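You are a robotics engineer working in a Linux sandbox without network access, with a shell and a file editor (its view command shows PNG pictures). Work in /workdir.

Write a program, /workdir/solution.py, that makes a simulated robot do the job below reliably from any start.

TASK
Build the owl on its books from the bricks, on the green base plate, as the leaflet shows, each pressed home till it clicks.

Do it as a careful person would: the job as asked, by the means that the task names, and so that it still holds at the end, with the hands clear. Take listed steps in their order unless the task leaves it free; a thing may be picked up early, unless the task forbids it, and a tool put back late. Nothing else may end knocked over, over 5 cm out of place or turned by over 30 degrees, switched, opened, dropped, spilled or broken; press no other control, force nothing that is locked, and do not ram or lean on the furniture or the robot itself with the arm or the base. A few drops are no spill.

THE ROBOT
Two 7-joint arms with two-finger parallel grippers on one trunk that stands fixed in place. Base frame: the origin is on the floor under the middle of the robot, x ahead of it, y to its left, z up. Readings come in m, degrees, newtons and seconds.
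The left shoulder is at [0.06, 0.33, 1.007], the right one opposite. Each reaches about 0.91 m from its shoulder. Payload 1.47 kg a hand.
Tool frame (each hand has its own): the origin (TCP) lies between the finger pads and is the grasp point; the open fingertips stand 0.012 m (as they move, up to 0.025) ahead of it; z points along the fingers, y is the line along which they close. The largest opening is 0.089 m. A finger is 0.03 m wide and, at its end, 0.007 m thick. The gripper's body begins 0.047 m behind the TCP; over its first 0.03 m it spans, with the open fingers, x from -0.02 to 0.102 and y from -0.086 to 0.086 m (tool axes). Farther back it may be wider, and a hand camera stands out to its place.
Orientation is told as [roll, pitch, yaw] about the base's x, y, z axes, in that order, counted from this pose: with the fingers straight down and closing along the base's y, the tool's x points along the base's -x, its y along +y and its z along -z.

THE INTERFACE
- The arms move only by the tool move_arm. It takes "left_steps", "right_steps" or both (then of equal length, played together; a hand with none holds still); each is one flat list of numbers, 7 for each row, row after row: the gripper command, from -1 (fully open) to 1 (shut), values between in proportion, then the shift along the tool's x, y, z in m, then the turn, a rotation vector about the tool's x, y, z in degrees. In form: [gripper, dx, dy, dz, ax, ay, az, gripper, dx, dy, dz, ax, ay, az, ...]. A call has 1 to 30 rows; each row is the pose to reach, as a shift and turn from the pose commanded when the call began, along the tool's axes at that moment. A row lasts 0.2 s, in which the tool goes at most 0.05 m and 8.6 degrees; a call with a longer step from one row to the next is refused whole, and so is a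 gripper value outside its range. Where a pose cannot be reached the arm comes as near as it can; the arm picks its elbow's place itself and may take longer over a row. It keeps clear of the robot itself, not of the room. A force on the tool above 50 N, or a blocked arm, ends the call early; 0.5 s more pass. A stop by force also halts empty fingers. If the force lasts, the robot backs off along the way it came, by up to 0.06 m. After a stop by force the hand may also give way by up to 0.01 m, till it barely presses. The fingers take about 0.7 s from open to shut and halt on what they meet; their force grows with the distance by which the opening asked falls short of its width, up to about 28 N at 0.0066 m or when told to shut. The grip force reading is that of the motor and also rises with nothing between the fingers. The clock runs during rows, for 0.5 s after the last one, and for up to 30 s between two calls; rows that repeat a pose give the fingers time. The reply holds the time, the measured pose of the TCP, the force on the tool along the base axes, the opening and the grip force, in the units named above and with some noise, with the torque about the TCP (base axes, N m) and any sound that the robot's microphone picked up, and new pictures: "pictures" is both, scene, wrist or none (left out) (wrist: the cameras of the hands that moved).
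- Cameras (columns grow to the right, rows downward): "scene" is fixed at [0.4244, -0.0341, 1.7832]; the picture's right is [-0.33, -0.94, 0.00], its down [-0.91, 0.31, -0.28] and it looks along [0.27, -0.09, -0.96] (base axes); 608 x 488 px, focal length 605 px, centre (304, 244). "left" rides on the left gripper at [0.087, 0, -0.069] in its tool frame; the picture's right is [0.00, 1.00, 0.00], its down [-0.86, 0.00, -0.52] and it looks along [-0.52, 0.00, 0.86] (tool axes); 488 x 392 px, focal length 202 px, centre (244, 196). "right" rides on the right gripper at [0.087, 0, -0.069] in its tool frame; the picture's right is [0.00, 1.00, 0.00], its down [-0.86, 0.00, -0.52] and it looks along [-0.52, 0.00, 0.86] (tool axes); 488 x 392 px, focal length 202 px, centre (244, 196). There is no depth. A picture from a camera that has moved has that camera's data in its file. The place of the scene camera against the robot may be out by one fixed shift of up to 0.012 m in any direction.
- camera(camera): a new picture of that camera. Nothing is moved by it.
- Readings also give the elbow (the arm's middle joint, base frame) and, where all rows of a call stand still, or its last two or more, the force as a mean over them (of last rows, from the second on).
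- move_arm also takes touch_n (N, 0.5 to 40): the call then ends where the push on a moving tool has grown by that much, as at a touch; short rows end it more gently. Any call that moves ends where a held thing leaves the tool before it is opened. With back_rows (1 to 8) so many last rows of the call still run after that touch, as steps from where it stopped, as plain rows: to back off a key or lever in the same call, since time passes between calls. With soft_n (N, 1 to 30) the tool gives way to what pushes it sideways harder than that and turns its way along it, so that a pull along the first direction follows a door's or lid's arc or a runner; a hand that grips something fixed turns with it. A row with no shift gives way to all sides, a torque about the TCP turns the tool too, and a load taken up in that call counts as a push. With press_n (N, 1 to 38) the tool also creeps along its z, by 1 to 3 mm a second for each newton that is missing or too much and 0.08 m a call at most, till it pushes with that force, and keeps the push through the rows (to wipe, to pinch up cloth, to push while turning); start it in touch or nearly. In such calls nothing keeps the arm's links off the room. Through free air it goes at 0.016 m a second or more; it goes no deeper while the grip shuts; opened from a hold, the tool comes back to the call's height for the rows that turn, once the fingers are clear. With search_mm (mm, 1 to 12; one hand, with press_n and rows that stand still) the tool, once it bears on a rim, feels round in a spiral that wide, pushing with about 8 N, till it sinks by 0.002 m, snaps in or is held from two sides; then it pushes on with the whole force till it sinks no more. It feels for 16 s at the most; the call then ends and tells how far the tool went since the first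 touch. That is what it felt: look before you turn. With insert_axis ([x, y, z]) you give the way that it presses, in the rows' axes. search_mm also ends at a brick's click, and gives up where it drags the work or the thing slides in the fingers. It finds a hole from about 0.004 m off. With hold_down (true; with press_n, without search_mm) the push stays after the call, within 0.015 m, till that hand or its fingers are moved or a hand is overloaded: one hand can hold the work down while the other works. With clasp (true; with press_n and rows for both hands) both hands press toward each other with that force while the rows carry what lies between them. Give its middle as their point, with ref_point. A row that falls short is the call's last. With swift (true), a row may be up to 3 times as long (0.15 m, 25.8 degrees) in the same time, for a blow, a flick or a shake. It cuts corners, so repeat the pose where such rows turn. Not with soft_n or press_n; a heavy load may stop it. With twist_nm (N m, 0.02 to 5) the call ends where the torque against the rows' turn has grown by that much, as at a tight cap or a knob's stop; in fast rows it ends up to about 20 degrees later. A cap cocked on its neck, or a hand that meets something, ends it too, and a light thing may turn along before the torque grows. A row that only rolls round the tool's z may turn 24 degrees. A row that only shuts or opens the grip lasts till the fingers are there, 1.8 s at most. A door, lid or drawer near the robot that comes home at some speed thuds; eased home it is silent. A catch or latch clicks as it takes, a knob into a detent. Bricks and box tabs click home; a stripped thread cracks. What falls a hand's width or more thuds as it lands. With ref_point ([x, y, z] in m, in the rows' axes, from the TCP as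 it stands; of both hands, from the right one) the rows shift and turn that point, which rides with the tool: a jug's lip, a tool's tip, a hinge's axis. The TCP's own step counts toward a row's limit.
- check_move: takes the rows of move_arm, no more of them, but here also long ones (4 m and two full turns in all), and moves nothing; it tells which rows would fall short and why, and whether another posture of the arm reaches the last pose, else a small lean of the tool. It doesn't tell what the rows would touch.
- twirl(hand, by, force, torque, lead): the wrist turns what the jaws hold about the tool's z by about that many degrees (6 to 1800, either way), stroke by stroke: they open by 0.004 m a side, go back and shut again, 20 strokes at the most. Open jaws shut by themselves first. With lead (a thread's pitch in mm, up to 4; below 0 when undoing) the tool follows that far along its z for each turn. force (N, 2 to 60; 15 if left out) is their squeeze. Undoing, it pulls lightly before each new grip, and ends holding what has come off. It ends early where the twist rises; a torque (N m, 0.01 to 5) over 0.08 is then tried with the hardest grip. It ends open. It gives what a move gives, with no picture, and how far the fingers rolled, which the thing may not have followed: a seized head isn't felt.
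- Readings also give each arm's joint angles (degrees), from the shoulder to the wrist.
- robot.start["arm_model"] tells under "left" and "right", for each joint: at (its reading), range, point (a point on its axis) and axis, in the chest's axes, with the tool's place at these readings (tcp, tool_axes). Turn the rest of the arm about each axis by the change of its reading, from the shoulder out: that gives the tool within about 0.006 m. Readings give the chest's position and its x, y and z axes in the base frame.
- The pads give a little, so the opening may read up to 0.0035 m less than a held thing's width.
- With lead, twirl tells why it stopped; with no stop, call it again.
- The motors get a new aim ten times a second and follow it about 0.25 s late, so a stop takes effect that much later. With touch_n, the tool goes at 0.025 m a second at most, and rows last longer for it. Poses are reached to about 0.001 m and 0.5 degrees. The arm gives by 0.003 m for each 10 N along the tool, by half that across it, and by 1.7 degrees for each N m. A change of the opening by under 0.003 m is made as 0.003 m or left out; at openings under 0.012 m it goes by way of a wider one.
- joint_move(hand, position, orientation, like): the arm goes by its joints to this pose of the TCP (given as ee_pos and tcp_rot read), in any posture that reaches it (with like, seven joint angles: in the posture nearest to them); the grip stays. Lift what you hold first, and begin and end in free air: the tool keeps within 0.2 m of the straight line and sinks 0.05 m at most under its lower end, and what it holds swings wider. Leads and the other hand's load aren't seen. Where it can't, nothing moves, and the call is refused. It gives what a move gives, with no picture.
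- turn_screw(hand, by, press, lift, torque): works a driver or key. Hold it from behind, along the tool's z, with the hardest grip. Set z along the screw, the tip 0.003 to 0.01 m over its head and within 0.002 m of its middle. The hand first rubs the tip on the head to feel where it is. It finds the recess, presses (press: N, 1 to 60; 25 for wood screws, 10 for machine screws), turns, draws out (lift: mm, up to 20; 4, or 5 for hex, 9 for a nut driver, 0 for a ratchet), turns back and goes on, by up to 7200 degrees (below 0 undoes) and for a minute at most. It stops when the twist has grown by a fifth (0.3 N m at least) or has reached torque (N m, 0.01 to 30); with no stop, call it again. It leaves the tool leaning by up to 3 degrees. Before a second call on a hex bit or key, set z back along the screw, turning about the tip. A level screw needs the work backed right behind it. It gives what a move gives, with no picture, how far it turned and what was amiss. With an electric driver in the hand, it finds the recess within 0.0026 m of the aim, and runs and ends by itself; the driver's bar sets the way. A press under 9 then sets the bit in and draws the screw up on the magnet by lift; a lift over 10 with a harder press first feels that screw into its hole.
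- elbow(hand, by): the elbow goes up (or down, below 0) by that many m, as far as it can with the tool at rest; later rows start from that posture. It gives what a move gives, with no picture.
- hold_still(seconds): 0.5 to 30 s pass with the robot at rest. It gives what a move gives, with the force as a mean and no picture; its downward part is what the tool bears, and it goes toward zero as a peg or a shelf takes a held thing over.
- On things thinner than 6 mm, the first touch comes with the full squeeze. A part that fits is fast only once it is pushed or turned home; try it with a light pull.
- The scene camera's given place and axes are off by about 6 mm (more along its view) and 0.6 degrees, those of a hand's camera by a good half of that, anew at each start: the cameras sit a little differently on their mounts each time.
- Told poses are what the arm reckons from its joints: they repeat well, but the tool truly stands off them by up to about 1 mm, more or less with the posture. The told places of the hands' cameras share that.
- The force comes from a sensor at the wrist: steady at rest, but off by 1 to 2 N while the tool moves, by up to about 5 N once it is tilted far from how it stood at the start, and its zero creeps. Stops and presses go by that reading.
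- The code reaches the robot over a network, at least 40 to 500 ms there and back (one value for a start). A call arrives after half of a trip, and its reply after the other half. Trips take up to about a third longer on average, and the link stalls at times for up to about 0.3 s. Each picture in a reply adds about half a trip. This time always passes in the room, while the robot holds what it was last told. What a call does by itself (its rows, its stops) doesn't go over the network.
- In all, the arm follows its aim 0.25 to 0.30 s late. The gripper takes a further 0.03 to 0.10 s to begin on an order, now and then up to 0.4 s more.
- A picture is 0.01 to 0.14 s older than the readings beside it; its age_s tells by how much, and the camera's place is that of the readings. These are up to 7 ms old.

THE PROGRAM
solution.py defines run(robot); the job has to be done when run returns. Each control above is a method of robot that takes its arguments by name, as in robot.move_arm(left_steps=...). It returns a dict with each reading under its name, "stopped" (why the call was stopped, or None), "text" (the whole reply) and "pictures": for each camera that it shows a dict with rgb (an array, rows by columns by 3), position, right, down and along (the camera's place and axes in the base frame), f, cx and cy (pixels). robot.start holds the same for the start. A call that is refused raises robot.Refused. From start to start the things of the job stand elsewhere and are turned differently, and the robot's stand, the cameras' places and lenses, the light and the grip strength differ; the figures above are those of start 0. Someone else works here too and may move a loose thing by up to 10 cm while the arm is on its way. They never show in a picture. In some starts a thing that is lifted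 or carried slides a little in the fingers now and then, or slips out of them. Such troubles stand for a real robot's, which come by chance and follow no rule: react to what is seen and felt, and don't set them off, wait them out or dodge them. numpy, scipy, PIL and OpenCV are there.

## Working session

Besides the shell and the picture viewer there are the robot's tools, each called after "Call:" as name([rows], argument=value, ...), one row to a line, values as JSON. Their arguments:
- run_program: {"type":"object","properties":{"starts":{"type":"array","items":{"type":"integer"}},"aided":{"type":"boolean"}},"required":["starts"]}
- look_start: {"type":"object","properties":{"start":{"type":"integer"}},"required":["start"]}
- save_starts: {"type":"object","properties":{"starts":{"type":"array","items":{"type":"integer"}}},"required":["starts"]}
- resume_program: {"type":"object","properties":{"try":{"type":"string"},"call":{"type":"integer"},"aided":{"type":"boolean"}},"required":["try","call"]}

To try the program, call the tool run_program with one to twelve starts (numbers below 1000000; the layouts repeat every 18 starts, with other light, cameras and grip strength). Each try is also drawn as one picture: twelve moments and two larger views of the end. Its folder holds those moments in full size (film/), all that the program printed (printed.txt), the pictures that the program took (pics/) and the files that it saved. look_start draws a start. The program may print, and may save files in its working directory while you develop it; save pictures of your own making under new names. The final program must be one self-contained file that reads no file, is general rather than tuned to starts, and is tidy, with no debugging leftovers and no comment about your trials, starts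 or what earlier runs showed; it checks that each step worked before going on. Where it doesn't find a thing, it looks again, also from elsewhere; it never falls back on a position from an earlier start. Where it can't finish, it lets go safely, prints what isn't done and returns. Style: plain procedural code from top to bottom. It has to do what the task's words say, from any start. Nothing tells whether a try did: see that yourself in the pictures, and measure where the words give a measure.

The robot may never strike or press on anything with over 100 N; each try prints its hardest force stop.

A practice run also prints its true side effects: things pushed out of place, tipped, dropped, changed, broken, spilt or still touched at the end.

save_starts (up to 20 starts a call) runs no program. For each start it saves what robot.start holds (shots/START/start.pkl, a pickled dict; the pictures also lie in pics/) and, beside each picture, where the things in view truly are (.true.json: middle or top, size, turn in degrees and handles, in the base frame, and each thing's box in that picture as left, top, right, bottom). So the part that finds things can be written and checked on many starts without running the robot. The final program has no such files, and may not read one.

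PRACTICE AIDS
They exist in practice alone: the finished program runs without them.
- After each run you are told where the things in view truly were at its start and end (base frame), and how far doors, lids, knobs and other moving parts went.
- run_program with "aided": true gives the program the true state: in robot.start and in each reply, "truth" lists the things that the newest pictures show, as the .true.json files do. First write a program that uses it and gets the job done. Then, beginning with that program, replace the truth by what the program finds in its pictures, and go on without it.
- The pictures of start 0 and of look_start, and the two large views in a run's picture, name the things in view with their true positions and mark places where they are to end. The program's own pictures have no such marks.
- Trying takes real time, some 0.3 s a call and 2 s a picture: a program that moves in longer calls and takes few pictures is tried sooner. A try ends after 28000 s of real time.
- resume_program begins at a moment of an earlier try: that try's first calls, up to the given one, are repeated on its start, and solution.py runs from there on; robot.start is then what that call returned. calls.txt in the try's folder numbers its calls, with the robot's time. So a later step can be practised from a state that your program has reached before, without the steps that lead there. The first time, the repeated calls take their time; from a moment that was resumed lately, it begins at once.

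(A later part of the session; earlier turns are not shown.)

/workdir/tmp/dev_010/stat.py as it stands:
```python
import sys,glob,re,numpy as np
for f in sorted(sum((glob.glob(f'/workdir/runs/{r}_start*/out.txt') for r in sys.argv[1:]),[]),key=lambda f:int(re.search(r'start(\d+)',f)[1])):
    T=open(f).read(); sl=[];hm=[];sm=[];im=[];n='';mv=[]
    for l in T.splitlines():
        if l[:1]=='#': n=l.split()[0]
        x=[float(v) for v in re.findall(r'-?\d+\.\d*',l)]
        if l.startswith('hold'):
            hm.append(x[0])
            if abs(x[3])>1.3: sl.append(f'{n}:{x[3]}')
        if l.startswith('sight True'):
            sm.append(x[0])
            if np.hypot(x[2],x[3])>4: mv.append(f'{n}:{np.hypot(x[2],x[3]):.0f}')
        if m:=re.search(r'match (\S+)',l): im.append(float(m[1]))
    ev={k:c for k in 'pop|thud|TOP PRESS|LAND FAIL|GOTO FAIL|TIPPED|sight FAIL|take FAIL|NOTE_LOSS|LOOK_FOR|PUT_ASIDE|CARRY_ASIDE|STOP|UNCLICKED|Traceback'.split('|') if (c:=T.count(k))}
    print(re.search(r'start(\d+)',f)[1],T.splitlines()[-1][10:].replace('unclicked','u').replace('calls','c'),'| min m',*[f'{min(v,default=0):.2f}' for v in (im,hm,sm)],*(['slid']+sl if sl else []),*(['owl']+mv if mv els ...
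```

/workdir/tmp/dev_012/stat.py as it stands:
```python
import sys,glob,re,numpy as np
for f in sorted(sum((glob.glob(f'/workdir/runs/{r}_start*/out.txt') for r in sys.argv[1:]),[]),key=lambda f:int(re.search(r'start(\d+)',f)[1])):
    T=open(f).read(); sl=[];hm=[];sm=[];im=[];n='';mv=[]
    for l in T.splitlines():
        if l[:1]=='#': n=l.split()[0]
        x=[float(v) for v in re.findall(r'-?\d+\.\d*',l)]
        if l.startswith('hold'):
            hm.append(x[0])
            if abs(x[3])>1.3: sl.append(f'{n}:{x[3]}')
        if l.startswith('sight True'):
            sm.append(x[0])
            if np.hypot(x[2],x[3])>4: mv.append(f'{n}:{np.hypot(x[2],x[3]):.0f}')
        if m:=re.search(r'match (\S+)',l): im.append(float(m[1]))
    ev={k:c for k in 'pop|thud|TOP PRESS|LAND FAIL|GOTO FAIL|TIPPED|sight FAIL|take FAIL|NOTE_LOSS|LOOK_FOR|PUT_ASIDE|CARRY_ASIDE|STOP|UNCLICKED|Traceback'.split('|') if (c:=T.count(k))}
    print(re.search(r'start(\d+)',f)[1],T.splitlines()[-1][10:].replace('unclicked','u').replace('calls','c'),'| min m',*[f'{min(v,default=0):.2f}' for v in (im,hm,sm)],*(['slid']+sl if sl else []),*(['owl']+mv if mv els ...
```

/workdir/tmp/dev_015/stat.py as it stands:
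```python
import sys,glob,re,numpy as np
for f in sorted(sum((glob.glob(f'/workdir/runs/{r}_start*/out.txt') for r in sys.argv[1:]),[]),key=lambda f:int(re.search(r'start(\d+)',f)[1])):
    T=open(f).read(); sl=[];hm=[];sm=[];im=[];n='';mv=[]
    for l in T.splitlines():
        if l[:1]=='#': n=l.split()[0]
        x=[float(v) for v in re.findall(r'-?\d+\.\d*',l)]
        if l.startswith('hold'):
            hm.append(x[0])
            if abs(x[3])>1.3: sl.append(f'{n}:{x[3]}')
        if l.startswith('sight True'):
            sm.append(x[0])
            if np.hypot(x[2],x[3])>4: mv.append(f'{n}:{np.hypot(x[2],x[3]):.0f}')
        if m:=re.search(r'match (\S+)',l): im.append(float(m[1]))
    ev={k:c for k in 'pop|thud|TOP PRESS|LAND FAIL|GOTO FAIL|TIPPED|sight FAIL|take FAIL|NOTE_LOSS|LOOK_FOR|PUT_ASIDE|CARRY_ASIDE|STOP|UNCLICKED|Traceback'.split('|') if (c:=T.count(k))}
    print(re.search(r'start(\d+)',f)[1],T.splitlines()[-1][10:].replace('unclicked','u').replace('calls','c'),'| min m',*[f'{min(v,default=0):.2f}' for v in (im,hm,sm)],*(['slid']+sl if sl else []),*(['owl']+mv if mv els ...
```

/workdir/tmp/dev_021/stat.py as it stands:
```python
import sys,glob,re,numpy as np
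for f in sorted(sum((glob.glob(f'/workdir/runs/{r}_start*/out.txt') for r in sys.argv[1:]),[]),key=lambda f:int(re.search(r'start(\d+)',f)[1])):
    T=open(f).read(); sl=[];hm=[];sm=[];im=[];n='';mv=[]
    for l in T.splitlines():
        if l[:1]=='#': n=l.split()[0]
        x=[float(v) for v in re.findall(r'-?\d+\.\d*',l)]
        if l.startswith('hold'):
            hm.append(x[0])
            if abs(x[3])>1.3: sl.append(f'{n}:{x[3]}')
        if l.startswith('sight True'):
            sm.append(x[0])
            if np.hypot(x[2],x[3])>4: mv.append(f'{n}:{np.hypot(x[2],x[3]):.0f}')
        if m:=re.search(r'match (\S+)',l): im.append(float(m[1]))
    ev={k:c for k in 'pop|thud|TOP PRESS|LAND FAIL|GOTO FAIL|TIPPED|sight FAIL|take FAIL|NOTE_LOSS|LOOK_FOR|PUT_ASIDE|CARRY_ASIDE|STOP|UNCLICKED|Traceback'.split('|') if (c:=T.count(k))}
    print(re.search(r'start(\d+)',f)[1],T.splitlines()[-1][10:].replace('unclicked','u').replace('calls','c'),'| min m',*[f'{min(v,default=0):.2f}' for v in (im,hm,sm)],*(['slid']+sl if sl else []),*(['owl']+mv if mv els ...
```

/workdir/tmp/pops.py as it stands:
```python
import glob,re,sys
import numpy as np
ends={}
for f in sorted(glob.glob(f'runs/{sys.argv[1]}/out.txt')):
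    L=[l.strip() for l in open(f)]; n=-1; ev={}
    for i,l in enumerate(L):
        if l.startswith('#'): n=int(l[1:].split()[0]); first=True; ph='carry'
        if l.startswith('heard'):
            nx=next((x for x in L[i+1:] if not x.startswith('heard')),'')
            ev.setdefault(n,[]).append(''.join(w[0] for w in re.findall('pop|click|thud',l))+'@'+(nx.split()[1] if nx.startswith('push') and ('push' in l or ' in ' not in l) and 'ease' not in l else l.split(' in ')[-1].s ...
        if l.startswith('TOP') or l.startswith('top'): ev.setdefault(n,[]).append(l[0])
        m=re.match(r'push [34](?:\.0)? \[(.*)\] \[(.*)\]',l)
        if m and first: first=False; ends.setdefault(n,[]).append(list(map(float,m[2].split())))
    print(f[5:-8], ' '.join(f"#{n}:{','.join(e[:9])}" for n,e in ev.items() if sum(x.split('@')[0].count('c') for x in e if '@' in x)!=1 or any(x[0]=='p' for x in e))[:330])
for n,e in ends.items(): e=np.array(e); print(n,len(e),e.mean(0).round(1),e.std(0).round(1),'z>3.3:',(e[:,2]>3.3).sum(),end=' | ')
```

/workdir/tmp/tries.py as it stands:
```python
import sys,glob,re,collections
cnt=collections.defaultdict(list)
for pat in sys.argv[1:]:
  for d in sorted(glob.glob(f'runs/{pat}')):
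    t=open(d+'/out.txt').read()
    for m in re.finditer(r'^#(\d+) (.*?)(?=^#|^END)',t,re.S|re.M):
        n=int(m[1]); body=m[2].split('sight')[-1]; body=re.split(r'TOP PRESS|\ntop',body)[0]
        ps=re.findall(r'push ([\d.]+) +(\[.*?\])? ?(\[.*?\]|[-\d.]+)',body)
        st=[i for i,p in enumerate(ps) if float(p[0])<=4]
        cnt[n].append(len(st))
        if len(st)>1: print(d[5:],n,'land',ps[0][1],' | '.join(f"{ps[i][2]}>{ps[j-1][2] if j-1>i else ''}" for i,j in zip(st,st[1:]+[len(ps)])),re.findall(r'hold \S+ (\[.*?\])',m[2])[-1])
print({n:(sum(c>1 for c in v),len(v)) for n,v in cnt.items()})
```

Call:
run_program(starts=[108,109,110,111,112,113,119,120,121,122,123,124], aided=false)

```text
start 108: the program ran to its end; ended at 1366 s after 554 calls; force stops 0; side effects: none; picture: runs/021_start108/film.png
truly, at the start (base frame, m): green base plate middle [0.718, -0.129, 0.745], turned -165.0 degrees; blue two-by-three brick middle [0.642, -0.232, 0.751], turned -9.0 degrees; blue two-by-three brick middle [0.543, -0.436, 0.751], turned 52.0 degrees; red two-by-four brick middle [0.645, 0.285, 0.751], turned -93.0 degrees; orange one-by-three building plate middle [0.562, 0.166, 0.745], turned -91.0 degrees; brown two-by-two building plate middle [0.685, -0.321, 0.745], turned 91.0 degrees; orange one-by-three building plate middle [0.592, 0.121, 0.745], turned 93.0 degrees; brown two-by-four brick middle [0.75, -0.311, 0.751], turned 3.0 degrees; brown two-by-two brick middle [0.62, -0.498, 0.751], turned 88.0 degrees; white two-by-two brick middle [0.547, -0.343, 0.751], turned -70.0 degrees; brown two-by-two brick middle [0.653, -0.409, 0.751], turned 91.0 degrees; brown two-by-two sloped brick middle [0.7, 0.288, 0.751],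 turned -5.0 degrees; white two-by-two brick middle [0.703, -0.256, 0.751], turned 120.0 degrees; brown two-by-two sloped brick middle [0.685, 0.117, 0.751], turned 70.0 degrees; orange two-by-three building plate middle [0.742, 0.091, 0.745], turned 90.0 degrees; brown two-by-four building plate middle [0.621, 0.211, 0.745], turned -161.0 degrees
truly, at the end (base frame, m): green base plate middle [0.603, -0.027, 0.745], turned -150.0 degrees; blue two-by-three brick middle [0.582, -0.039, 0.757], turned 30.0 degrees; blue two-by-three brick middle [0.623, -0.015, 0.757], turned 30.0 degrees; red two-by-four brick middle [0.603, -0.027, 0.777], turned 30.0 degrees; orange one-by-three building plate middle [0.578, -0.032, 0.789], turned -60.0 degrees; orange one-by-three building plate middle [0.619, -0.008, 0.789], turned 120.0 degrees; brown two-by-four brick middle [0.603, -0.027, 0.802], turned 30.0 degrees; brown two-by-two brick middle [0.575, -0.042, 0.821], turned -60.0 degrees; white two-by-two brick middle [0.602, -0.027, 0.841], turned -61.0 degrees; brown two-by-two brick middle [0.63, -0.011, 0.821], turned 119.0 degrees; brown two-by-two sloped brick middle [0.575, -0.042, 0.841], turned -150.0 degrees; white two-by-two brick middle [0.603, -0.027, 0.821], turned 119.0 degrees; brown two-by-two sloped brick middle [0.63, -0.011, 0.841], turned 29.0 degrees; orange two-by-three building plate middle [0.599, -0.02, 0.854], turned 119.0 degrees; brown two-by-four building plate middle [0.602, -0.027, 0.86], turned -151.0 degrees; yellow round brick middle [0.588, -0.034, 0.873], turned 119.0 degrees
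The owl is built.

start 109: the program ran to its end; ended at 1296 s after 507 calls; force stops 0; side effects: none; picture: runs/021_start109/film.png
truly, at the start (base frame, m): green base plate middle [0.598, 0.03, 0.758], turned -89.0 degrees; blue two-by-three brick middle [0.532, -0.186, 0.765], turned 87.0 degrees; blue two-by-three brick middle [0.517, -0.38, 0.765], turned -17.0 degrees; red two-by-four brick middle [0.543, 0.397, 0.765], turned -91.0 degrees; orange one-by-three building plate middle [0.525, 0.229, 0.758], turned -121.0 degrees; brown two-by-two building plate middle [0.597, -0.208, 0.758], turned 93.0 degrees; orange one-by-three building plate middle [0.453, 0.274, 0.758], turned 89.0 degrees; brown two-by-four brick middle [0.631, -0.095, 0.765], turned 31.0 degrees; brown two-by-two brick middle [0.466, -0.177, 0.765], turned 92.0 degrees; white two-by-two brick middle [0.517, -0.269, 0.765], turned -90.0 degrees; brown two-by-two brick middle [0.581, -0.324, 0.765], turned -63.0 degrees; brown two-by-two sloped brick middle [0.6, 0.391, 0.765], turned -77.0 degrees; white two-by-two brick middle [0.544, -0.128, 0.765], turned 166.0 degrees; brown two-by-two sloped brick middle [0.583, 0.2, 0.765], turned -121.0 degrees; orange two-by-three building plate middle [0.48, 0.165, 0.758], turned 21.0 degrees; brown two-by-four building plate middle [0.538, 0.299, 0.758], turned -88.0 degrees
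truly, at the end (base frame, m): green base plate middle [0.579, 0.031, 0.758], turned -89.0 degrees; blue two-by-three brick middle [0.579, 0.055, 0.771], turned 91.0 degrees; blue two-by-three brick middle [0.58, 0.007, 0.771], turned 91.0 degrees; red two-by-four brick middle [0.579, 0.031, 0.79], turned 91.0 degrees; orange one-by-three building plate middle [0.571, 0.055, 0.803], turned 1.0 degrees; orange one-by-three building plate middle [0.572, 0.007, 0.803], turned 1.0 degrees; brown two-by-four brick middle [0.579, 0.031, 0.816], turned 91.0 degrees; brown two-by-two brick middle [0.58, -0.001, 0.835], turned -179.0 degrees; white two-by-two brick middle [0.579, 0.031, 0.854], turned 1.0 degrees; brown two-by-two brick middle [0.579, 0.063, 0.835], turned 1.0 degrees; brown two-by-two sloped brick middle [0.58, -0.001, 0.854], turned -89.0 degrees; white two-by-two brick middle [0.579, 0.031, 0.835], turned -89.0 degrees; brown two-by-two sloped brick middle [0.579, 0.063, 0.854], turned 91.0 degrees; orange two-by-three building plate middle [0.571, 0.031, 0.867], turned 1.0 degrees; brown two-by-four building plate middle [0.579, 0.031, 0.873], turned -89.0 degrees; yellow round brick middle [0.58, 0.015, 0.886], turned 1.0 degrees
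The owl is built.

start 110: the program ran to its end; ended at 1515 s after 578 calls; force stops 0; side effects: none; picture: runs/021_start110/film.png
truly, at the start (base frame, m): green base plate middle [0.736, -0.137, 0.749], turned -64.0 degrees; blue two-by-three brick middle [0.669, -0.38, 0.755], turned 86.0 degrees; blue two-by-three brick middle [0.67, -0.564, 0.755], turned 115.0 degrees; red two-by-four brick middle [0.697, 0.203, 0.755], turned -93.0 degrees; orange one-by-three building plate middle [0.763, 0.163, 0.749], turned -47.0 degrees; brown two-by-two building plate middle [0.733, -0.403, 0.749], turned 91.0 degrees; orange one-by-three building plate middle [0.74, 0.056, 0.749], turned 67.0 degrees; brown two-by-four brick middle [0.766, -0.349, 0.755], turned 7.0 degrees; brown two-by-two brick middle [0.614, -0.358, 0.755], turned 76.0 degrees; white two-by-two brick middle [0.804, -0.437, 0.755], turned 139.0 degrees; brown two-by-two brick middle [0.72, -0.466, 0.755], turned 148.0 degrees; brown two-by-two sloped brick middle [0.621, 0.254, 0.755], turned -115.0 degrees; white two-by-two brick middle [0.713, -0.285, 0.755], turned 157.0 degrees; brown two-by-two sloped brick middle [0.794, -0.003, 0.755], turned 175.0 degrees; orange two-by-three building plate middle [0.816, 0.075, 0.749], turned 83.0 degrees; brown two-by-four building plate middle [0.623, 0.157, 0.749], turned -92.0 degrees
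truly, at the end (base frame, m): green base plate middle [0.627, -0.034, 0.749], turned -95.0 degrees; blue two-by-three brick middle [0.629, -0.01, 0.761], turned 85.0 degrees; blue two-by-three brick middle [0.625, -0.057, 0.761], turned -95.0 degrees; red two-by-four brick middle [0.627, -0.034, 0.781], turned -95.0 degrees; orange one-by-three building plate middle [0.617, -0.057, 0.794], turned 175.0 degrees; orange one-by-three building plate middle [0.621, -0.009, 0.794], turned 175.0 degrees; brown two-by-four brick middle [0.627, -0.034, 0.806], turned 85.0 degrees; brown two-by-two brick middle [0.63, -0.002, 0.825], turned 175.0 degrees; white two-by-two brick middle [0.627, -0.034, 0.845], turned -95.0 degrees; brown two-by-two brick middle [0.625, -0.065, 0.825], turned -95.0 degrees; brown two-by-two sloped brick middle [0.625, -0.065, 0.845], turned -95.0 degrees; white two-by-two brick middle [0.627, -0.034, 0.825], turned -95.0 degrees; brown two-by-two sloped brick middle [0.63, -0.002, 0.845], turned 85.0 degrees; orange two-by-three building plate middle [0.62, -0.033, 0.858], turned -5.0 degrees; brown two-by-four building plate middle [0.628, -0.034, 0.89], turned -95.0 degrees; yellow round brick middle [0.626, -0.05, 0.877], turned 85.0 degrees
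The owl is built.

start 111: the program ran to its end; ended at 1213 s after 534 calls; force stops 0; side effects: none; picture: runs/021_start111/film.png
truly, at the start (base frame, m): green base plate middle [0.571, 0.02, 0.75], turned -13.0 degrees; blue two-by-three brick middle [0.615, -0.161, 0.756], turned 72.0 degrees; blue two-by-three brick middle [0.745, -0.297, 0.756], turned 42.0 degrees; red two-by-four brick middle [0.577, 0.317, 0.756], turned 28.0 degrees; orange one-by-three building plate middle [0.424, 0.178, 0.75], turned 37.0 degrees; brown two-by-two building plate middle [0.668, -0.235, 0.75], turned 107.0 degrees; orange one-by-three building plate middle [0.375, 0.375, 0.75], turned -165.0 degrees; brown two-by-four brick middle [0.682, -0.131, 0.756], turned -170.0 degrees; brown two-by-two brick middle [0.559, -0.261, 0.756], turned -2.0 degrees; white two-by-two brick middle [0.668, -0.349, 0.756], turned 44.0 degrees; brown two-by-two brick middle [0.622, -0.398, 0.756], turned 21.0 degrees; brown two-by-two sloped brick middle [0.467, 0.268, 0.756], turned 65.0 degrees; white two-by-two brick middle [0.723, -0.228, 0.756], turned -108.0 degrees; brown two-by-two sloped brick middle [0.514, 0.446, 0.751], turned -164.0 degrees; orange two-by-three building plate middle [0.609, 0.167, 0.75], turned 155.0 degrees; brown two-by-four building plate middle [0.499, 0.157, 0.75], turned 89.0 degrees
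truly, at the end (base frame, m): green base plate middle [0.555, 0.023, 0.75], turned -16.0 degrees; blue two-by-three brick middle [0.532, 0.03, 0.763], turned -16.0 degrees; blue two-by-three brick middle [0.578, 0.017, 0.763], turned -16.0 degrees; red two-by-four brick middle [0.555, 0.023, 0.782], turned -16.0 degrees; orange one-by-three building plate middle [0.53, 0.022, 0.795], turned -106.0 degrees; brown two-by-two building plate middle [0.555, 0.023, 0.795], turned 74.0 degrees; orange one-by-three building plate middle [0.576, 0.009, 0.795], turned -106.0 degrees; brown two-by-four brick middle [0.555, 0.023, 0.807], turned 164.0 degrees; brown two-by-two brick middle [0.524, 0.032, 0.827], turned -16.0 degrees; brown two-by-two brick middle [0.586, 0.014, 0.827], turned -16.0 degrees; brown two-by-two sloped brick middle [0.524, 0.032, 0.846], turned 164.0 degrees; white two-by-two brick middle [0.555, 0.023, 0.827], turned -106.0 degrees; brown two-by-two sloped brick middle [0.586, 0.014, 0.846], turned -16.0 degrees; orange two-by-three building plate middle [0.553, 0.015, 0.859], turned 74.0 degrees; brown two-by-four building plate middle [0.555, 0.023, 0.865], turned 164.0 degrees; yellow round brick middle [0.571, 0.018, 0.878], turned -106.0 degrees
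The owl is built.

start 112: the program ran to its end; ended at 1408 s after 564 calls; force stops 0; side effects: none; picture: runs/021_start112/film.png
truly, at the start (base frame, m): green base plate middle [0.681, 0.03, 0.748], turned -116.0 degrees; blue two-by-three brick middle [0.715, -0.215, 0.754], turned 51.0 degrees; blue two-by-three brick middle [0.83, -0.254, 0.754], turned 170.0 degrees; red two-by-four brick middle [0.559, 0.371, 0.754], turned -77.0 degrees; orange one-by-three building plate middle [0.537, 0.122, 0.748], turned -152.0 degrees; brown two-by-two building plate middle [0.822, -0.156, 0.748], turned 149.0 degrees; orange one-by-three building plate middle [0.517, 0.334, 0.748], turned 117.0 degrees; brown two-by-four brick middle [0.777, -0.081, 0.754], turned -144.0 degrees; brown two-by-two brick middle [0.627, -0.204, 0.754], turned 106.0 degrees; white two-by-two brick middle [0.706, -0.285, 0.754], turned 93.0 degrees; brown two-by-two brick middle [0.683, -0.347, 0.754], turned -102.0 degrees; brown two-by-two sloped brick middle [0.499, 0.222, 0.754], turned -78.0 degrees; white two-by-two brick middle [0.692, -0.132, 0.754], turned 124.0 degrees; brown two-by-two sloped brick middle [0.608, 0.189, 0.754], turned -15.0 degrees; orange two-by-three building plate middle [0.683, 0.249, 0.748], turned -96.0 degrees; brown two-by-four building plate middle [0.578, 0.275, 0.748], turned -74.0 degrees
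truly, at the end (base frame, m): green base plate middle [0.616, -0.003, 0.748], turned -102.0 degrees; blue two-by-three brick middle [0.621, 0.02, 0.76], turned 78.0 degrees; blue two-by-three brick middle [0.611, -0.027, 0.76], turned -102.0 degrees; red two-by-four brick middle [0.616, -0.003, 0.78], turned -102.0 degrees; orange one-by-three building plate middle [0.613, 0.022, 0.792], turned -12.0 degrees; orange one-by-three building plate middle [0.603, -0.025, 0.792], turned 168.0 degrees; brown two-by-four brick middle [0.616, -0.003, 0.805], turned -102.0 degrees; brown two-by-two brick middle [0.623, 0.028, 0.824], turned 168.0 degrees; white two-by-two brick middle [0.616, -0.003, 0.844], turned 168.0 degrees; brown two-by-two brick middle [0.61, -0.035, 0.824], turned -12.0 degrees; brown two-by-two sloped brick middle [0.61, -0.035, 0.844], turned -101.0 degrees; white two-by-two brick middle [0.616, -0.003, 0.824], turned 168.0 degrees; brown two-by-two sloped brick middle [0.623, 0.028, 0.844], turned 78.0 degrees; orange two-by-three building plate middle [0.608, -0.002, 0.856], turned 168.0 degrees; brown two-by-four building plate middle [0.616, -0.003, 0.863], turned -102.0 degrees; yellow round brick middle [0.613, -0.019, 0.876], turned 168.0 degrees
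The owl is built.

start 113: the program ran to its end; ended at 1149 s after 519 calls; force stops 1, the hardest at 50 N; side effects: none; picture: runs/021_start113/film.png
truly, at the start (base frame, m): green base plate middle [0.548, 0.079, 0.751], turned 35.0 degrees; blue two-by-three brick middle [0.471, -0.145, 0.757], turned 75.0 degrees; blue two-by-three brick middle [0.384, -0.169, 0.757], turned -56.0 degrees; red two-by-four brick middle [0.641, 0.417, 0.757], turned 79.0 degrees; orange one-by-three building plate middle [0.707, 0.309, 0.751], turned 129.0 degrees; brown two-by-two building plate middle [0.585, -0.197, 0.751], turned 9.0 degrees; orange one-by-three building plate middle [0.521, 0.403, 0.751], turned -105.0 degrees; brown two-by-four brick middle [0.55, -0.082, 0.757], turned -101.0 degrees; brown two-by-two brick middle [0.4, -0.057, 0.757], turned 63.0 degrees; white two-by-two brick middle [0.438, -0.227, 0.757], turned -89.0 degrees; brown two-by-two brick middle [0.372, -0.288, 0.757], turned -166.0 degrees; brown two-by-two sloped brick middle [0.705, 0.43, 0.757], turned -26.0 degrees; white two-by-two brick middle [0.487, -0.071, 0.757], turned -104.0 degrees; brown two-by-two sloped brick middle [0.593, 0.216, 0.757], turned -32.0 degrees; orange two-by-three building plate middle [0.647, 0.175, 0.751], turned 149.0 degrees; brown two-by-four building plate middle [0.49, 0.32, 0.751], turned 65.0 degrees
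truly, at the end (base frame, m): green base plate middle [0.576, 0.042, 0.751], turned 37.0 degrees; blue two-by-three brick middle [0.595, 0.057, 0.764], turned 37.0 degrees; blue two-by-three brick middle [0.557, 0.028, 0.764], turned 37.0 degrees; red two-by-four brick middle [0.576, 0.042, 0.783], turned 37.0 degrees; orange one-by-three building plate middle [0.59, 0.063, 0.796], turned 127.0 degrees; orange one-by-three building plate middle [0.552, 0.034, 0.796], turned -53.0 degrees; brown two-by-four brick middle [0.576, 0.042, 0.808], turned -143.0 degrees; brown two-by-two brick middle [0.602, 0.061, 0.828], turned 127.0 degrees; white two-by-two brick middle [0.576, 0.042, 0.847], turned -53.0 degrees; brown two-by-two brick middle [0.55, 0.023, 0.828], turned -143.0 degrees; brown two-by-two sloped brick middle [0.55, 0.023, 0.847], turned -143.0 degrees; white two-by-two brick middle [0.576, 0.042, 0.828], turned -53.0 degrees; brown two-by-two sloped brick middle [0.602, 0.061, 0.847], turned 37.0 degrees; orange two-by-three building plate middle [0.571, 0.048, 0.86], turned 127.0 degrees; brown two-by-four building plate middle [0.576, 0.042, 0.892], turned 36.0 degrees; yellow round brick middle [0.563, 0.033, 0.879], turned -144.0 degrees
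The owl is built.

start 119: the program ran to its end; ended at 1316 s after 551 calls; force stops 0; side effects: none; picture: runs/021_start119/film.png
truly, at the start (base frame, m): green base plate middle [0.647, 0.056, 0.759], turned 158.0 degrees; blue two-by-three brick middle [0.711, -0.167, 0.765], turned -129.0 degrees; blue two-by-three brick middle [0.837, -0.187, 0.765], turned -172.0 degrees; red two-by-four brick middle [0.672, 0.468, 0.765], turned 107.0 degrees; orange one-by-three building plate middle [0.54, 0.321, 0.759], turned -40.0 degrees; brown two-by-two building plate middle [0.772, -0.141, 0.759], turned -10.0 degrees; orange one-by-three building plate middle [0.555, 0.376, 0.759], turned -167.0 degrees; brown two-by-four brick middle [0.741, -0.075, 0.765], turned -77.0 degrees; brown two-by-two brick middle [0.624, -0.149, 0.765], turned 104.0 degrees; white two-by-two brick middle [0.727, -0.26, 0.765], turned -99.0 degrees; brown two-by-two brick middle [0.814, -0.304, 0.765], turned -148.0 degrees; brown two-by-two sloped brick middle [0.736, 0.332, 0.765], turned 0.0 degrees; white two-by-two brick middle [0.675, -0.069, 0.765], turned -80.0 degrees; brown two-by-two sloped brick middle [0.607, 0.301, 0.765], turned -150.0 degrees; orange two-by-three building plate middle [0.664, 0.282, 0.759], turned 92.0 degrees; brown two-by-four building plate middle [0.63, 0.385, 0.759], turned -162.0 degrees
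truly, at the end (base frame, m): green base plate middle [0.613, 0.048, 0.759], turned 112.0 degrees; blue two-by-three brick middle [0.604, 0.07, 0.771], turned 112.0 degrees; blue two-by-three brick middle [0.622, 0.026, 0.771], turned -68.0 degrees; red two-by-four brick middle [0.613, 0.048, 0.791], turned 112.0 degrees; orange one-by-three building plate middle [0.597, 0.067, 0.803], turned -158.0 degrees; orange one-by-three building plate middle [0.615, 0.023, 0.803], turned -158.0 degrees; brown two-by-four brick middle [0.613, 0.048, 0.816], turned -68.0 degrees; brown two-by-two brick middle [0.601, 0.078, 0.835], turned -158.0 degrees; white two-by-two brick middle [0.613, 0.048, 0.855], turned 22.0 degrees; brown two-by-two brick middle [0.625, 0.018, 0.835], turned 112.0 degrees; brown two-by-two sloped brick middle [0.625, 0.018, 0.855], turned -68.0 degrees; white two-by-two brick middle [0.613, 0.048, 0.835], turned 22.0 degrees; brown two-by-two sloped brick middle [0.601, 0.078, 0.855], turned 112.0 degrees; orange two-by-three building plate middle [0.606, 0.045, 0.867], turned 22.0 degrees; brown two-by-four building plate middle [0.613, 0.048, 0.874], turned -68.0 degrees; yellow round brick middle [0.62, 0.033, 0.887], turned -158.0 degrees
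The owl is built.

start 120: the program ran to its end; ended at 1174 s after 495 calls; force stops 0; side effects: none; picture: runs/021_start120/film.png
truly, at the start (base frame, m): green base plate middle [0.434, -0.006, 0.755], turned 158.0 degrees; blue two-by-three brick middle [0.409, -0.252, 0.761], turned 79.0 degrees; blue two-by-three brick middle [0.47, -0.418, 0.761], turned 140.0 degrees; red two-by-four brick middle [0.478, 0.246, 0.761], turned -86.0 degrees; orange one-by-three building plate middle [0.395, 0.116, 0.755], turned 39.0 degrees; brown two-by-two building plate middle [0.47, -0.282, 0.755], turned 85.0 degrees; orange one-by-three building plate middle [0.607, 0.345, 0.755], turned 30.0 degrees; brown two-by-four brick middle [0.51, -0.17, 0.761], turned 149.0 degrees; brown two-by-two brick middle [0.364, -0.194, 0.761], turned -156.0 degrees; white two-by-two brick middle [0.332, -0.384, 0.761], turned 147.0 degrees; brown two-by-two brick middle [0.484, -0.359, 0.761], turned 115.0 degrees; brown two-by-two sloped brick middle [0.425, 0.363, 0.761], turned -144.0 degrees; white two-by-two brick middle [0.532, -0.293, 0.761], turned -80.0 degrees; brown two-by-two sloped brick middle [0.472, 0.13, 0.761], turned 94.0 degrees; orange two-by-three building plate middle [0.542, 0.161, 0.755], turned 84.0 degrees; brown two-by-four building plate middle [0.598, 0.199, 0.755], turned 78.0 degrees
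truly, at the end (base frame, m): green base plate middle [0.417, 0.006, 0.755], turned 159.0 degrees; blue two-by-three brick middle [0.395, 0.014, 0.768], turned 159.0 degrees; blue two-by-three brick middle [0.44, -0.003, 0.768], turned 159.0 degrees; red two-by-four brick middle [0.417, 0.006, 0.787], turned -21.0 degrees; orange one-by-three building plate middle [0.392, 0.007, 0.8], turned -111.0 degrees; brown two-by-two building plate middle [0.417, 0.006, 0.8], turned 69.0 degrees; orange one-by-three building plate middle [0.437, -0.01, 0.8], turned 69.0 degrees; brown two-by-four brick middle [0.417, 0.006, 0.813], turned 159.0 degrees; brown two-by-two brick middle [0.387, 0.017, 0.832], turned -111.0 degrees; white two-by-two brick middle [0.417, 0.005, 0.851], turned 159.0 degrees; brown two-by-two brick middle [0.447, -0.006, 0.832], turned 69.0 degrees; brown two-by-two sloped brick middle [0.447, -0.006, 0.851], turned -21.0 degrees; white two-by-two brick middle [0.417, 0.006, 0.832], turned -111.0 degrees; brown two-by-two sloped brick middle [0.387, 0.017, 0.851], turned 159.0 degrees; orange two-by-three building plate middle [0.415, -0.002, 0.864], turned 69.0 degrees; brown two-by-four building plate middle [0.417, 0.005, 0.87], turned -21.0 degrees
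The owl is built.

start 121: the program ran to its end; ended at 4612 s after 2083 calls; force stops 0; side effects: none; picture: runs/021_start121/film.png
truly, at the start (base frame, m): green base plate middle [0.564, -0.001, 0.753], turned -97.0 degrees; blue two-by-three brick middle [0.563, -0.23, 0.759], turned 95.0 degrees; blue two-by-three brick middle [0.517, -0.411, 0.759], turned 17.0 degrees; red two-by-four brick middle [0.499, 0.35, 0.759], turned -84.0 degrees; orange one-by-three building plate middle [0.435, 0.219, 0.753], turned -82.0 degrees; brown two-by-two building plate middle [0.688, -0.22, 0.753], turned 64.0 degrees; orange one-by-three building plate middle [0.43, 0.305, 0.753], turned -85.0 degrees; brown two-by-four brick middle [0.618, -0.146, 0.759], turned 162.0 degrees; brown two-by-two brick middle [0.496, -0.229, 0.759], turned 99.0 degrees; white two-by-two brick middle [0.483, -0.282, 0.759], turned -16.0 degrees; brown two-by-two brick middle [0.55, -0.303, 0.759], turned 134.0 degrees; brown two-by-two sloped brick middle [0.561, 0.374, 0.759], turned -80.0 degrees; white two-by-two brick middle [0.554, -0.154, 0.759], turned -85.0 degrees; brown two-by-two sloped brick middle [0.502, 0.155, 0.759], turned 108.0 degrees; orange two-by-three building plate middle [0.632, 0.168, 0.753], turned 133.0 degrees; brown two-by-four building plate middle [0.507, 0.253, 0.753], turned -81.0 degrees
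truly, at the end (base frame, m): green base plate middle [0.536, 0.016, 0.753], turned -101.0 degrees; blue two-by-three brick middle [0.541, 0.039, 0.765], turned 79.0 degrees; blue two-by-three brick middle [0.532, -0.008, 0.765], turned 79.0 degrees; red two-by-four brick middle [0.536, 0.016, 0.785], turned 79.0 degrees; orange one-by-three building plate middle [0.533, 0.041, 0.797], turned -11.0 degrees; orange one-by-three building plate middle [0.524, -0.006, 0.797], turned 169.0 degrees; brown two-by-four brick middle [0.536, 0.016, 0.81], turned -101.0 degrees; brown two-by-two brick middle [0.542, 0.047, 0.829], turned 79.0 degrees; white two-by-two brick middle [0.536, 0.016, 0.849], turned 79.0 degrees; brown two-by-two brick middle [0.53, -0.016, 0.829], turned 169.0 degrees; brown two-by-two sloped brick middle [0.53, -0.016, 0.849], turned -101.0 degrees; white two-by-two brick middle [0.536, 0.016, 0.829], turned -11.0 degrees; brown two-by-two sloped brick middle [0.542, 0.047, 0.849], turned 79.0 degrees; orange two-by-three building plate middle [0.528, 0.017, 0.861], turned -11.0 degrees; brown two-by-four building plate middle [0.536, 0.016, 0.868], turned -101.0 degrees; yellow round brick middle [0.533, 0.0, 0.881], turned -11.0 degrees
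Not finished: all parts are on, but not every click was heard.

start 122: the program ran to its end; ended at 1095 s after 478 calls; force stops 0; side effects: none; picture: runs/021_start122/film.png
truly, at the start (base frame, m): green base plate middle [0.527, 0.017, 0.751], turned 32.0 degrees; blue two-by-three brick middle [0.475, -0.186, 0.758], turned 80.0 degrees; blue two-by-three brick middle [0.455, -0.328, 0.758], turned -100.0 degrees; red two-by-four brick middle [0.564, 0.39, 0.758], turned -99.0 degrees; orange one-by-three building plate middle [0.648, 0.191, 0.751], turned -109.0 degrees; brown two-by-two building plate middle [0.525, -0.104, 0.751], turned -7.0 degrees; orange one-by-three building plate middle [0.498, 0.306, 0.751], turned -81.0 degrees; brown two-by-four brick middle [0.555, -0.159, 0.758], turned 180.0 degrees; brown two-by-two brick middle [0.414, -0.18, 0.758], turned -113.0 degrees; white two-by-two brick middle [0.516, -0.311, 0.758], turned -85.0 degrees; brown two-by-two brick middle [0.615, -0.269, 0.758], turned -126.0 degrees; brown two-by-two sloped brick middle [0.63, 0.398, 0.758], turned -95.0 degrees; white two-by-two brick middle [0.41, -0.376, 0.758], turned -11.0 degrees; brown two-by-two sloped brick middle [0.472, 0.248, 0.758], turned -155.0 degrees; orange two-by-three building plate middle [0.605, 0.227, 0.751], turned 84.0 degrees; brown two-by-four building plate middle [0.546, 0.294, 0.751], turned -96.0 degrees
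truly, at the end (base frame, m): green base plate middle [0.507, 0.02, 0.751], turned 28.0 degrees; blue two-by-three brick middle [0.528, 0.032, 0.764], turned 28.0 degrees; blue two-by-three brick middle [0.485, 0.009, 0.764], turned -152.0 degrees; red two-by-four brick middle [0.507, 0.02, 0.783], turned -152.0 degrees; orange one-by-three building plate middle [0.524, 0.039, 0.796], turned -62.0 degrees; brown two-by-two building plate middle [0.507, 0.02, 0.796], turned -61.0 degrees; orange one-by-three building plate middle [0.482, 0.016, 0.796], turned -62.0 degrees; brown two-by-four brick middle [0.507, 0.02, 0.809], turned -152.0 degrees; brown two-by-two brick middle [0.535, 0.036, 0.828], turned -152.0 degrees; white two-by-two brick middle [0.507, 0.02, 0.828], turned -62.0 degrees; brown two-by-two brick middle [0.478, 0.005, 0.828], turned -151.0 degrees; brown two-by-two sloped brick middle [0.478, 0.005, 0.847], turned -151.0 degrees; white two-by-two brick middle [0.507, 0.02, 0.847], turned -61.0 degrees; brown two-by-two sloped brick middle [0.535, 0.036, 0.847], turned 28.0 degrees; orange two-by-three building plate middle [0.503, 0.027, 0.86], turned 119.0 degrees; brown two-by-four building plate middle [0.507, 0.02, 0.867], turned -151.0 degrees
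The owl is built.

start 123: the program ran to its end; ended at 1243 s after 546 calls; force stops 0; side effects: none; picture: runs/021_start123/film.png
truly, at the start (base frame, m): green base plate middle [0.512, 0.062, 0.756], turned -48.0 degrees; blue two-by-three brick middle [0.528, -0.229, 0.762], turned 93.0 degrees; blue two-by-three brick middle [0.538, -0.299, 0.762], turned 69.0 degrees; red two-by-four brick middle [0.479, 0.352, 0.762], turned -85.0 degrees; orange one-by-three building plate middle [0.394, 0.234, 0.756], turned 104.0 degrees; brown two-by-two building plate middle [0.468, -0.21, 0.756], turned -66.0 degrees; orange one-by-three building plate middle [0.4, 0.33, 0.756], turned -37.0 degrees; brown two-by-four brick middle [0.586, -0.167, 0.762], turned -83.0 degrees; brown two-by-two brick middle [0.638, -0.185, 0.762], turned -20.0 degrees; white two-by-two brick middle [0.684, -0.275, 0.762], turned 18.0 degrees; brown two-by-two brick middle [0.482, -0.428, 0.762], turned -130.0 degrees; brown two-by-two sloped brick middle [0.571, 0.355, 0.762], turned 137.0 degrees; white two-by-two brick middle [0.521, -0.153, 0.762], turned -86.0 degrees; brown two-by-two sloped brick middle [0.618, 0.21, 0.762], turned -98.0 degrees; orange two-by-three building plate middle [0.558, 0.203, 0.756], turned 98.0 degrees; brown two-by-four building plate middle [0.487, 0.224, 0.756], turned -17.0 degrees
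truly, at the end (base frame, m): green base plate middle [0.495, 0.067, 0.756], turned -47.0 degrees; blue two-by-three brick middle [0.479, 0.084, 0.768], turned 133.0 degrees; blue two-by-three brick middle [0.511, 0.049, 0.768], turned -47.0 degrees; red two-by-four brick middle [0.495, 0.067, 0.788], turned -47.0 degrees; orange one-by-three building plate middle [0.473, 0.079, 0.8], turned 43.0 degrees; orange one-by-three building plate middle [0.505, 0.044, 0.8], turned 43.0 degrees; brown two-by-four brick middle [0.495, 0.067, 0.813], turned -47.0 degrees; brown two-by-two brick middle [0.473, 0.09, 0.832], turned 133.0 degrees; white two-by-two brick middle [0.495, 0.067, 0.832], turned 43.0 degrees; brown two-by-two brick middle [0.517, 0.043, 0.832], turned -137.0 degrees; brown two-by-two sloped brick middle [0.517, 0.043, 0.852], turned -47.0 degrees; white two-by-two brick middle [0.495, 0.067, 0.852], turned -137.0 degrees; brown two-by-two sloped brick middle [0.473, 0.09, 0.852], turned 133.0 degrees; orange two-by-three building plate middle [0.489, 0.061, 0.864], turned 43.0 degrees; brown two-by-four building plate middle [0.495, 0.067, 0.871], turned -47.0 degrees; yellow round brick middle [0.506, 0.055, 0.884], turned 43.0 degrees
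The owl is built.

start 124: the program ran to its end; ended at 1315 s after 574 calls; force stops 0; side effects: none; picture: runs/021_start124/film.png
truly, at the start (base frame, m): green base plate middle [0.767, 0.013, 0.754], turned 157.0 degrees; blue two-by-three brick middle [0.783, -0.283, 0.761], turned 78.0 degrees; blue two-by-three brick middle [0.777, -0.402, 0.761], turned -82.0 degrees; red two-by-four brick middle [0.706, 0.334, 0.761], turned 68.0 degrees; orange one-by-three building plate middle [0.62, 0.26, 0.754], turned 127.0 degrees; brown two-by-two building plate middle [0.721, -0.3, 0.754], turned 89.0 degrees; orange one-by-three building plate middle [0.596, 0.072, 0.754], turned -128.0 degrees; brown two-by-four brick middle [0.724, -0.223, 0.761], turned -93.0 degrees; brown two-by-two brick middle [0.6, -0.24, 0.761], turned -79.0 degrees; white two-by-two brick middle [0.582, -0.42, 0.761], turned -138.0 degrees; brown two-by-two brick middle [0.659, -0.307, 0.761], turned 105.0 degrees; brown two-by-two sloped brick middle [0.769, 0.319, 0.761], turned -91.0 degrees; white two-by-two brick middle [0.654, -0.215, 0.761], turned 105.0 degrees; brown two-by-two sloped brick middle [0.753, 0.159, 0.761], turned 86.0 degrees; orange two-by-three building plate middle [0.76, 0.241, 0.754], turned -70.0 degrees; brown two-by-four building plate middle [0.672, 0.185, 0.754], turned -178.0 degrees
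truly, at the end (base frame, m): green base plate middle [0.641, -0.009, 0.754], turned 106.0 degrees; blue two-by-three brick middle [0.635, 0.014, 0.767], turned 106.0 degrees; blue two-by-three brick middle [0.648, -0.032, 0.767], turned 106.0 degrees; red two-by-four brick middle [0.641, -0.009, 0.786], turned -74.0 degrees; orange one-by-three building plate middle [0.627, 0.012, 0.799], turned 16.0 degrees; brown two-by-four brick middle [0.642, -0.009, 0.812], turned -74.0 degrees; brown two-by-two brick middle [0.633, 0.022, 0.831], turned 16.0 degrees; white two-by-two brick middle [0.642, -0.009, 0.851], turned 16.0 degrees; brown two-by-two brick middle [0.651, -0.04, 0.831], turned -164.0 degrees; brown two-by-two sloped brick middle [0.651, -0.04, 0.851], turned -74.0 degrees; white two-by-two brick middle [0.642, -0.009, 0.831], turned -164.0 degrees; brown two-by-two sloped brick middle [0.633, 0.022, 0.851], turned 106.0 degrees; orange two-by-three building plate middle [0.634, -0.011, 0.863], turned -163.0 degrees; brown two-by-four building plate middle [0.642, -0.009, 0.87], turned -74.0 degrees; yellow round brick middle [0.646, -0.025, 0.882], turned 106.0 degrees; yellow round brick middle [0.637, 0.006, 0.883], turned -164.0 degrees
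The owl is built.
```

```bash
cd /workdir && python dev/stat.py 021; python tmp/pops.py '021*' | cut -c1-300 | head -12; python tmp/tries.py '021*' | cut -c1-200
```

```text
108 20 u 0 c 554 t 3693 | min m 0.34 0.14 0.27 | pop:1 TIPPED:2 LOOK_FOR:1 PUT_ASIDE:2 CARRY_ASIDE:4
109 20 u 0 c 507 t 3796 | min m 0.37 0.24 0.26 | pop:2 TOP PRESS:1 LOOK_FOR:1
110 20 u 0 c 578 t 3910 | min m 0.32 0.01 0.28 slid #0:3.3 #7:3.1 #8:5.1 #15:4.4 | pop:2 TOP PRESS:1 LOOK_FOR:1 CARRY_ASIDE:4
111 20 u 0 c 534 t 3171 | min m 0.29 0.04 0.33 | pop:3 TOP PRESS:1 CARRY_ASIDE:3
112 20 u 0 c 564 t 3745 | min m 0.33 -0.28 0.28 slid #8:5.1 | pop:1 TOP PRESS:2 CARRY_ASIDE:3
113 20 u 0 c 519 t 3275 | min m 0.37 0.16 0.30 | sight FAIL:1 CARRY_ASIDE:1 STOP:1
119 20 u 0 c 551 t 3710 | min m 0.35 0.10 0.31 slid #9:3.3 #11:2.1 | TOP PRESS:1 CARRY_ASIDE:3
120 20 u 0 c 495 t 3034 | min m 0.33 0.02 0.28 | CARRY_ASIDE:1
121 20 u 1 c 2083 t 12542 | min m 0.37 0.11 0.27 owl #19:4 | pop:3 TOP PRESS:183 UNCLICKED:17
122 20 u 0 c 478 t 3119 | min m 0.27 0.10 0.26 slid #1:3.3 |
123 20 u 0 c 546 t 3491 | min m 0.33 0.12 0.31 | pop:1 TOP PRESS:1 LOOK_FOR:2 CARRY_ASIDE:2
124 20 u 0 c 574 t 3594 | min m 0.34 0.23 0.24 slid #9:3.8 | TOP PRESS:1 sight FAIL:1 CARRY_ASIDE:4
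021_start108 #19:cp@2.833,c@4.675,t,t,t
021_start109 #3:c@17.5,p@let_go,T,c@8.7 #10:p@land,c@4,c@17.5
021_start110 #1:c@18.8,p@let_go,T,c@11.4 #4:c@9.2,p@ease_off,c@?
021_start111 #7:c@14.0,p@ease_off,T,c@8.7 #12:p@9.625,cc@17.5,t,t,t,pc@8.7
021_start112 #3:c@14.0,p@ease_off,T,c@8.7
021_start113 
021_start119 
021_start120 
021_start121 #2:p@ease_off,T,c@11.4,T,T,T,T,T,T #18:c@2.833,T,T,p@6.5,T,c@11.4,T,T,T #19:c@2.833,T,T,T,T,T,T,T,T
021_start122 
021_start123 #12:p@4,cc@17.5,t,t,t
021_start124 
{0: (0, 12), 1: (0, 12), 2: (0, 12), 3: (0, 12), 4: (0, 12), 5: (0, 12), 6: (0, 12), 7: (0, 12), 8: (0, 12), 9: (0, 12), 10: (0, 12), 11: (0, 12), 12: (0, 12), 13: (0, 12), 14: (0, 12), 15: (0, 12), 1
```

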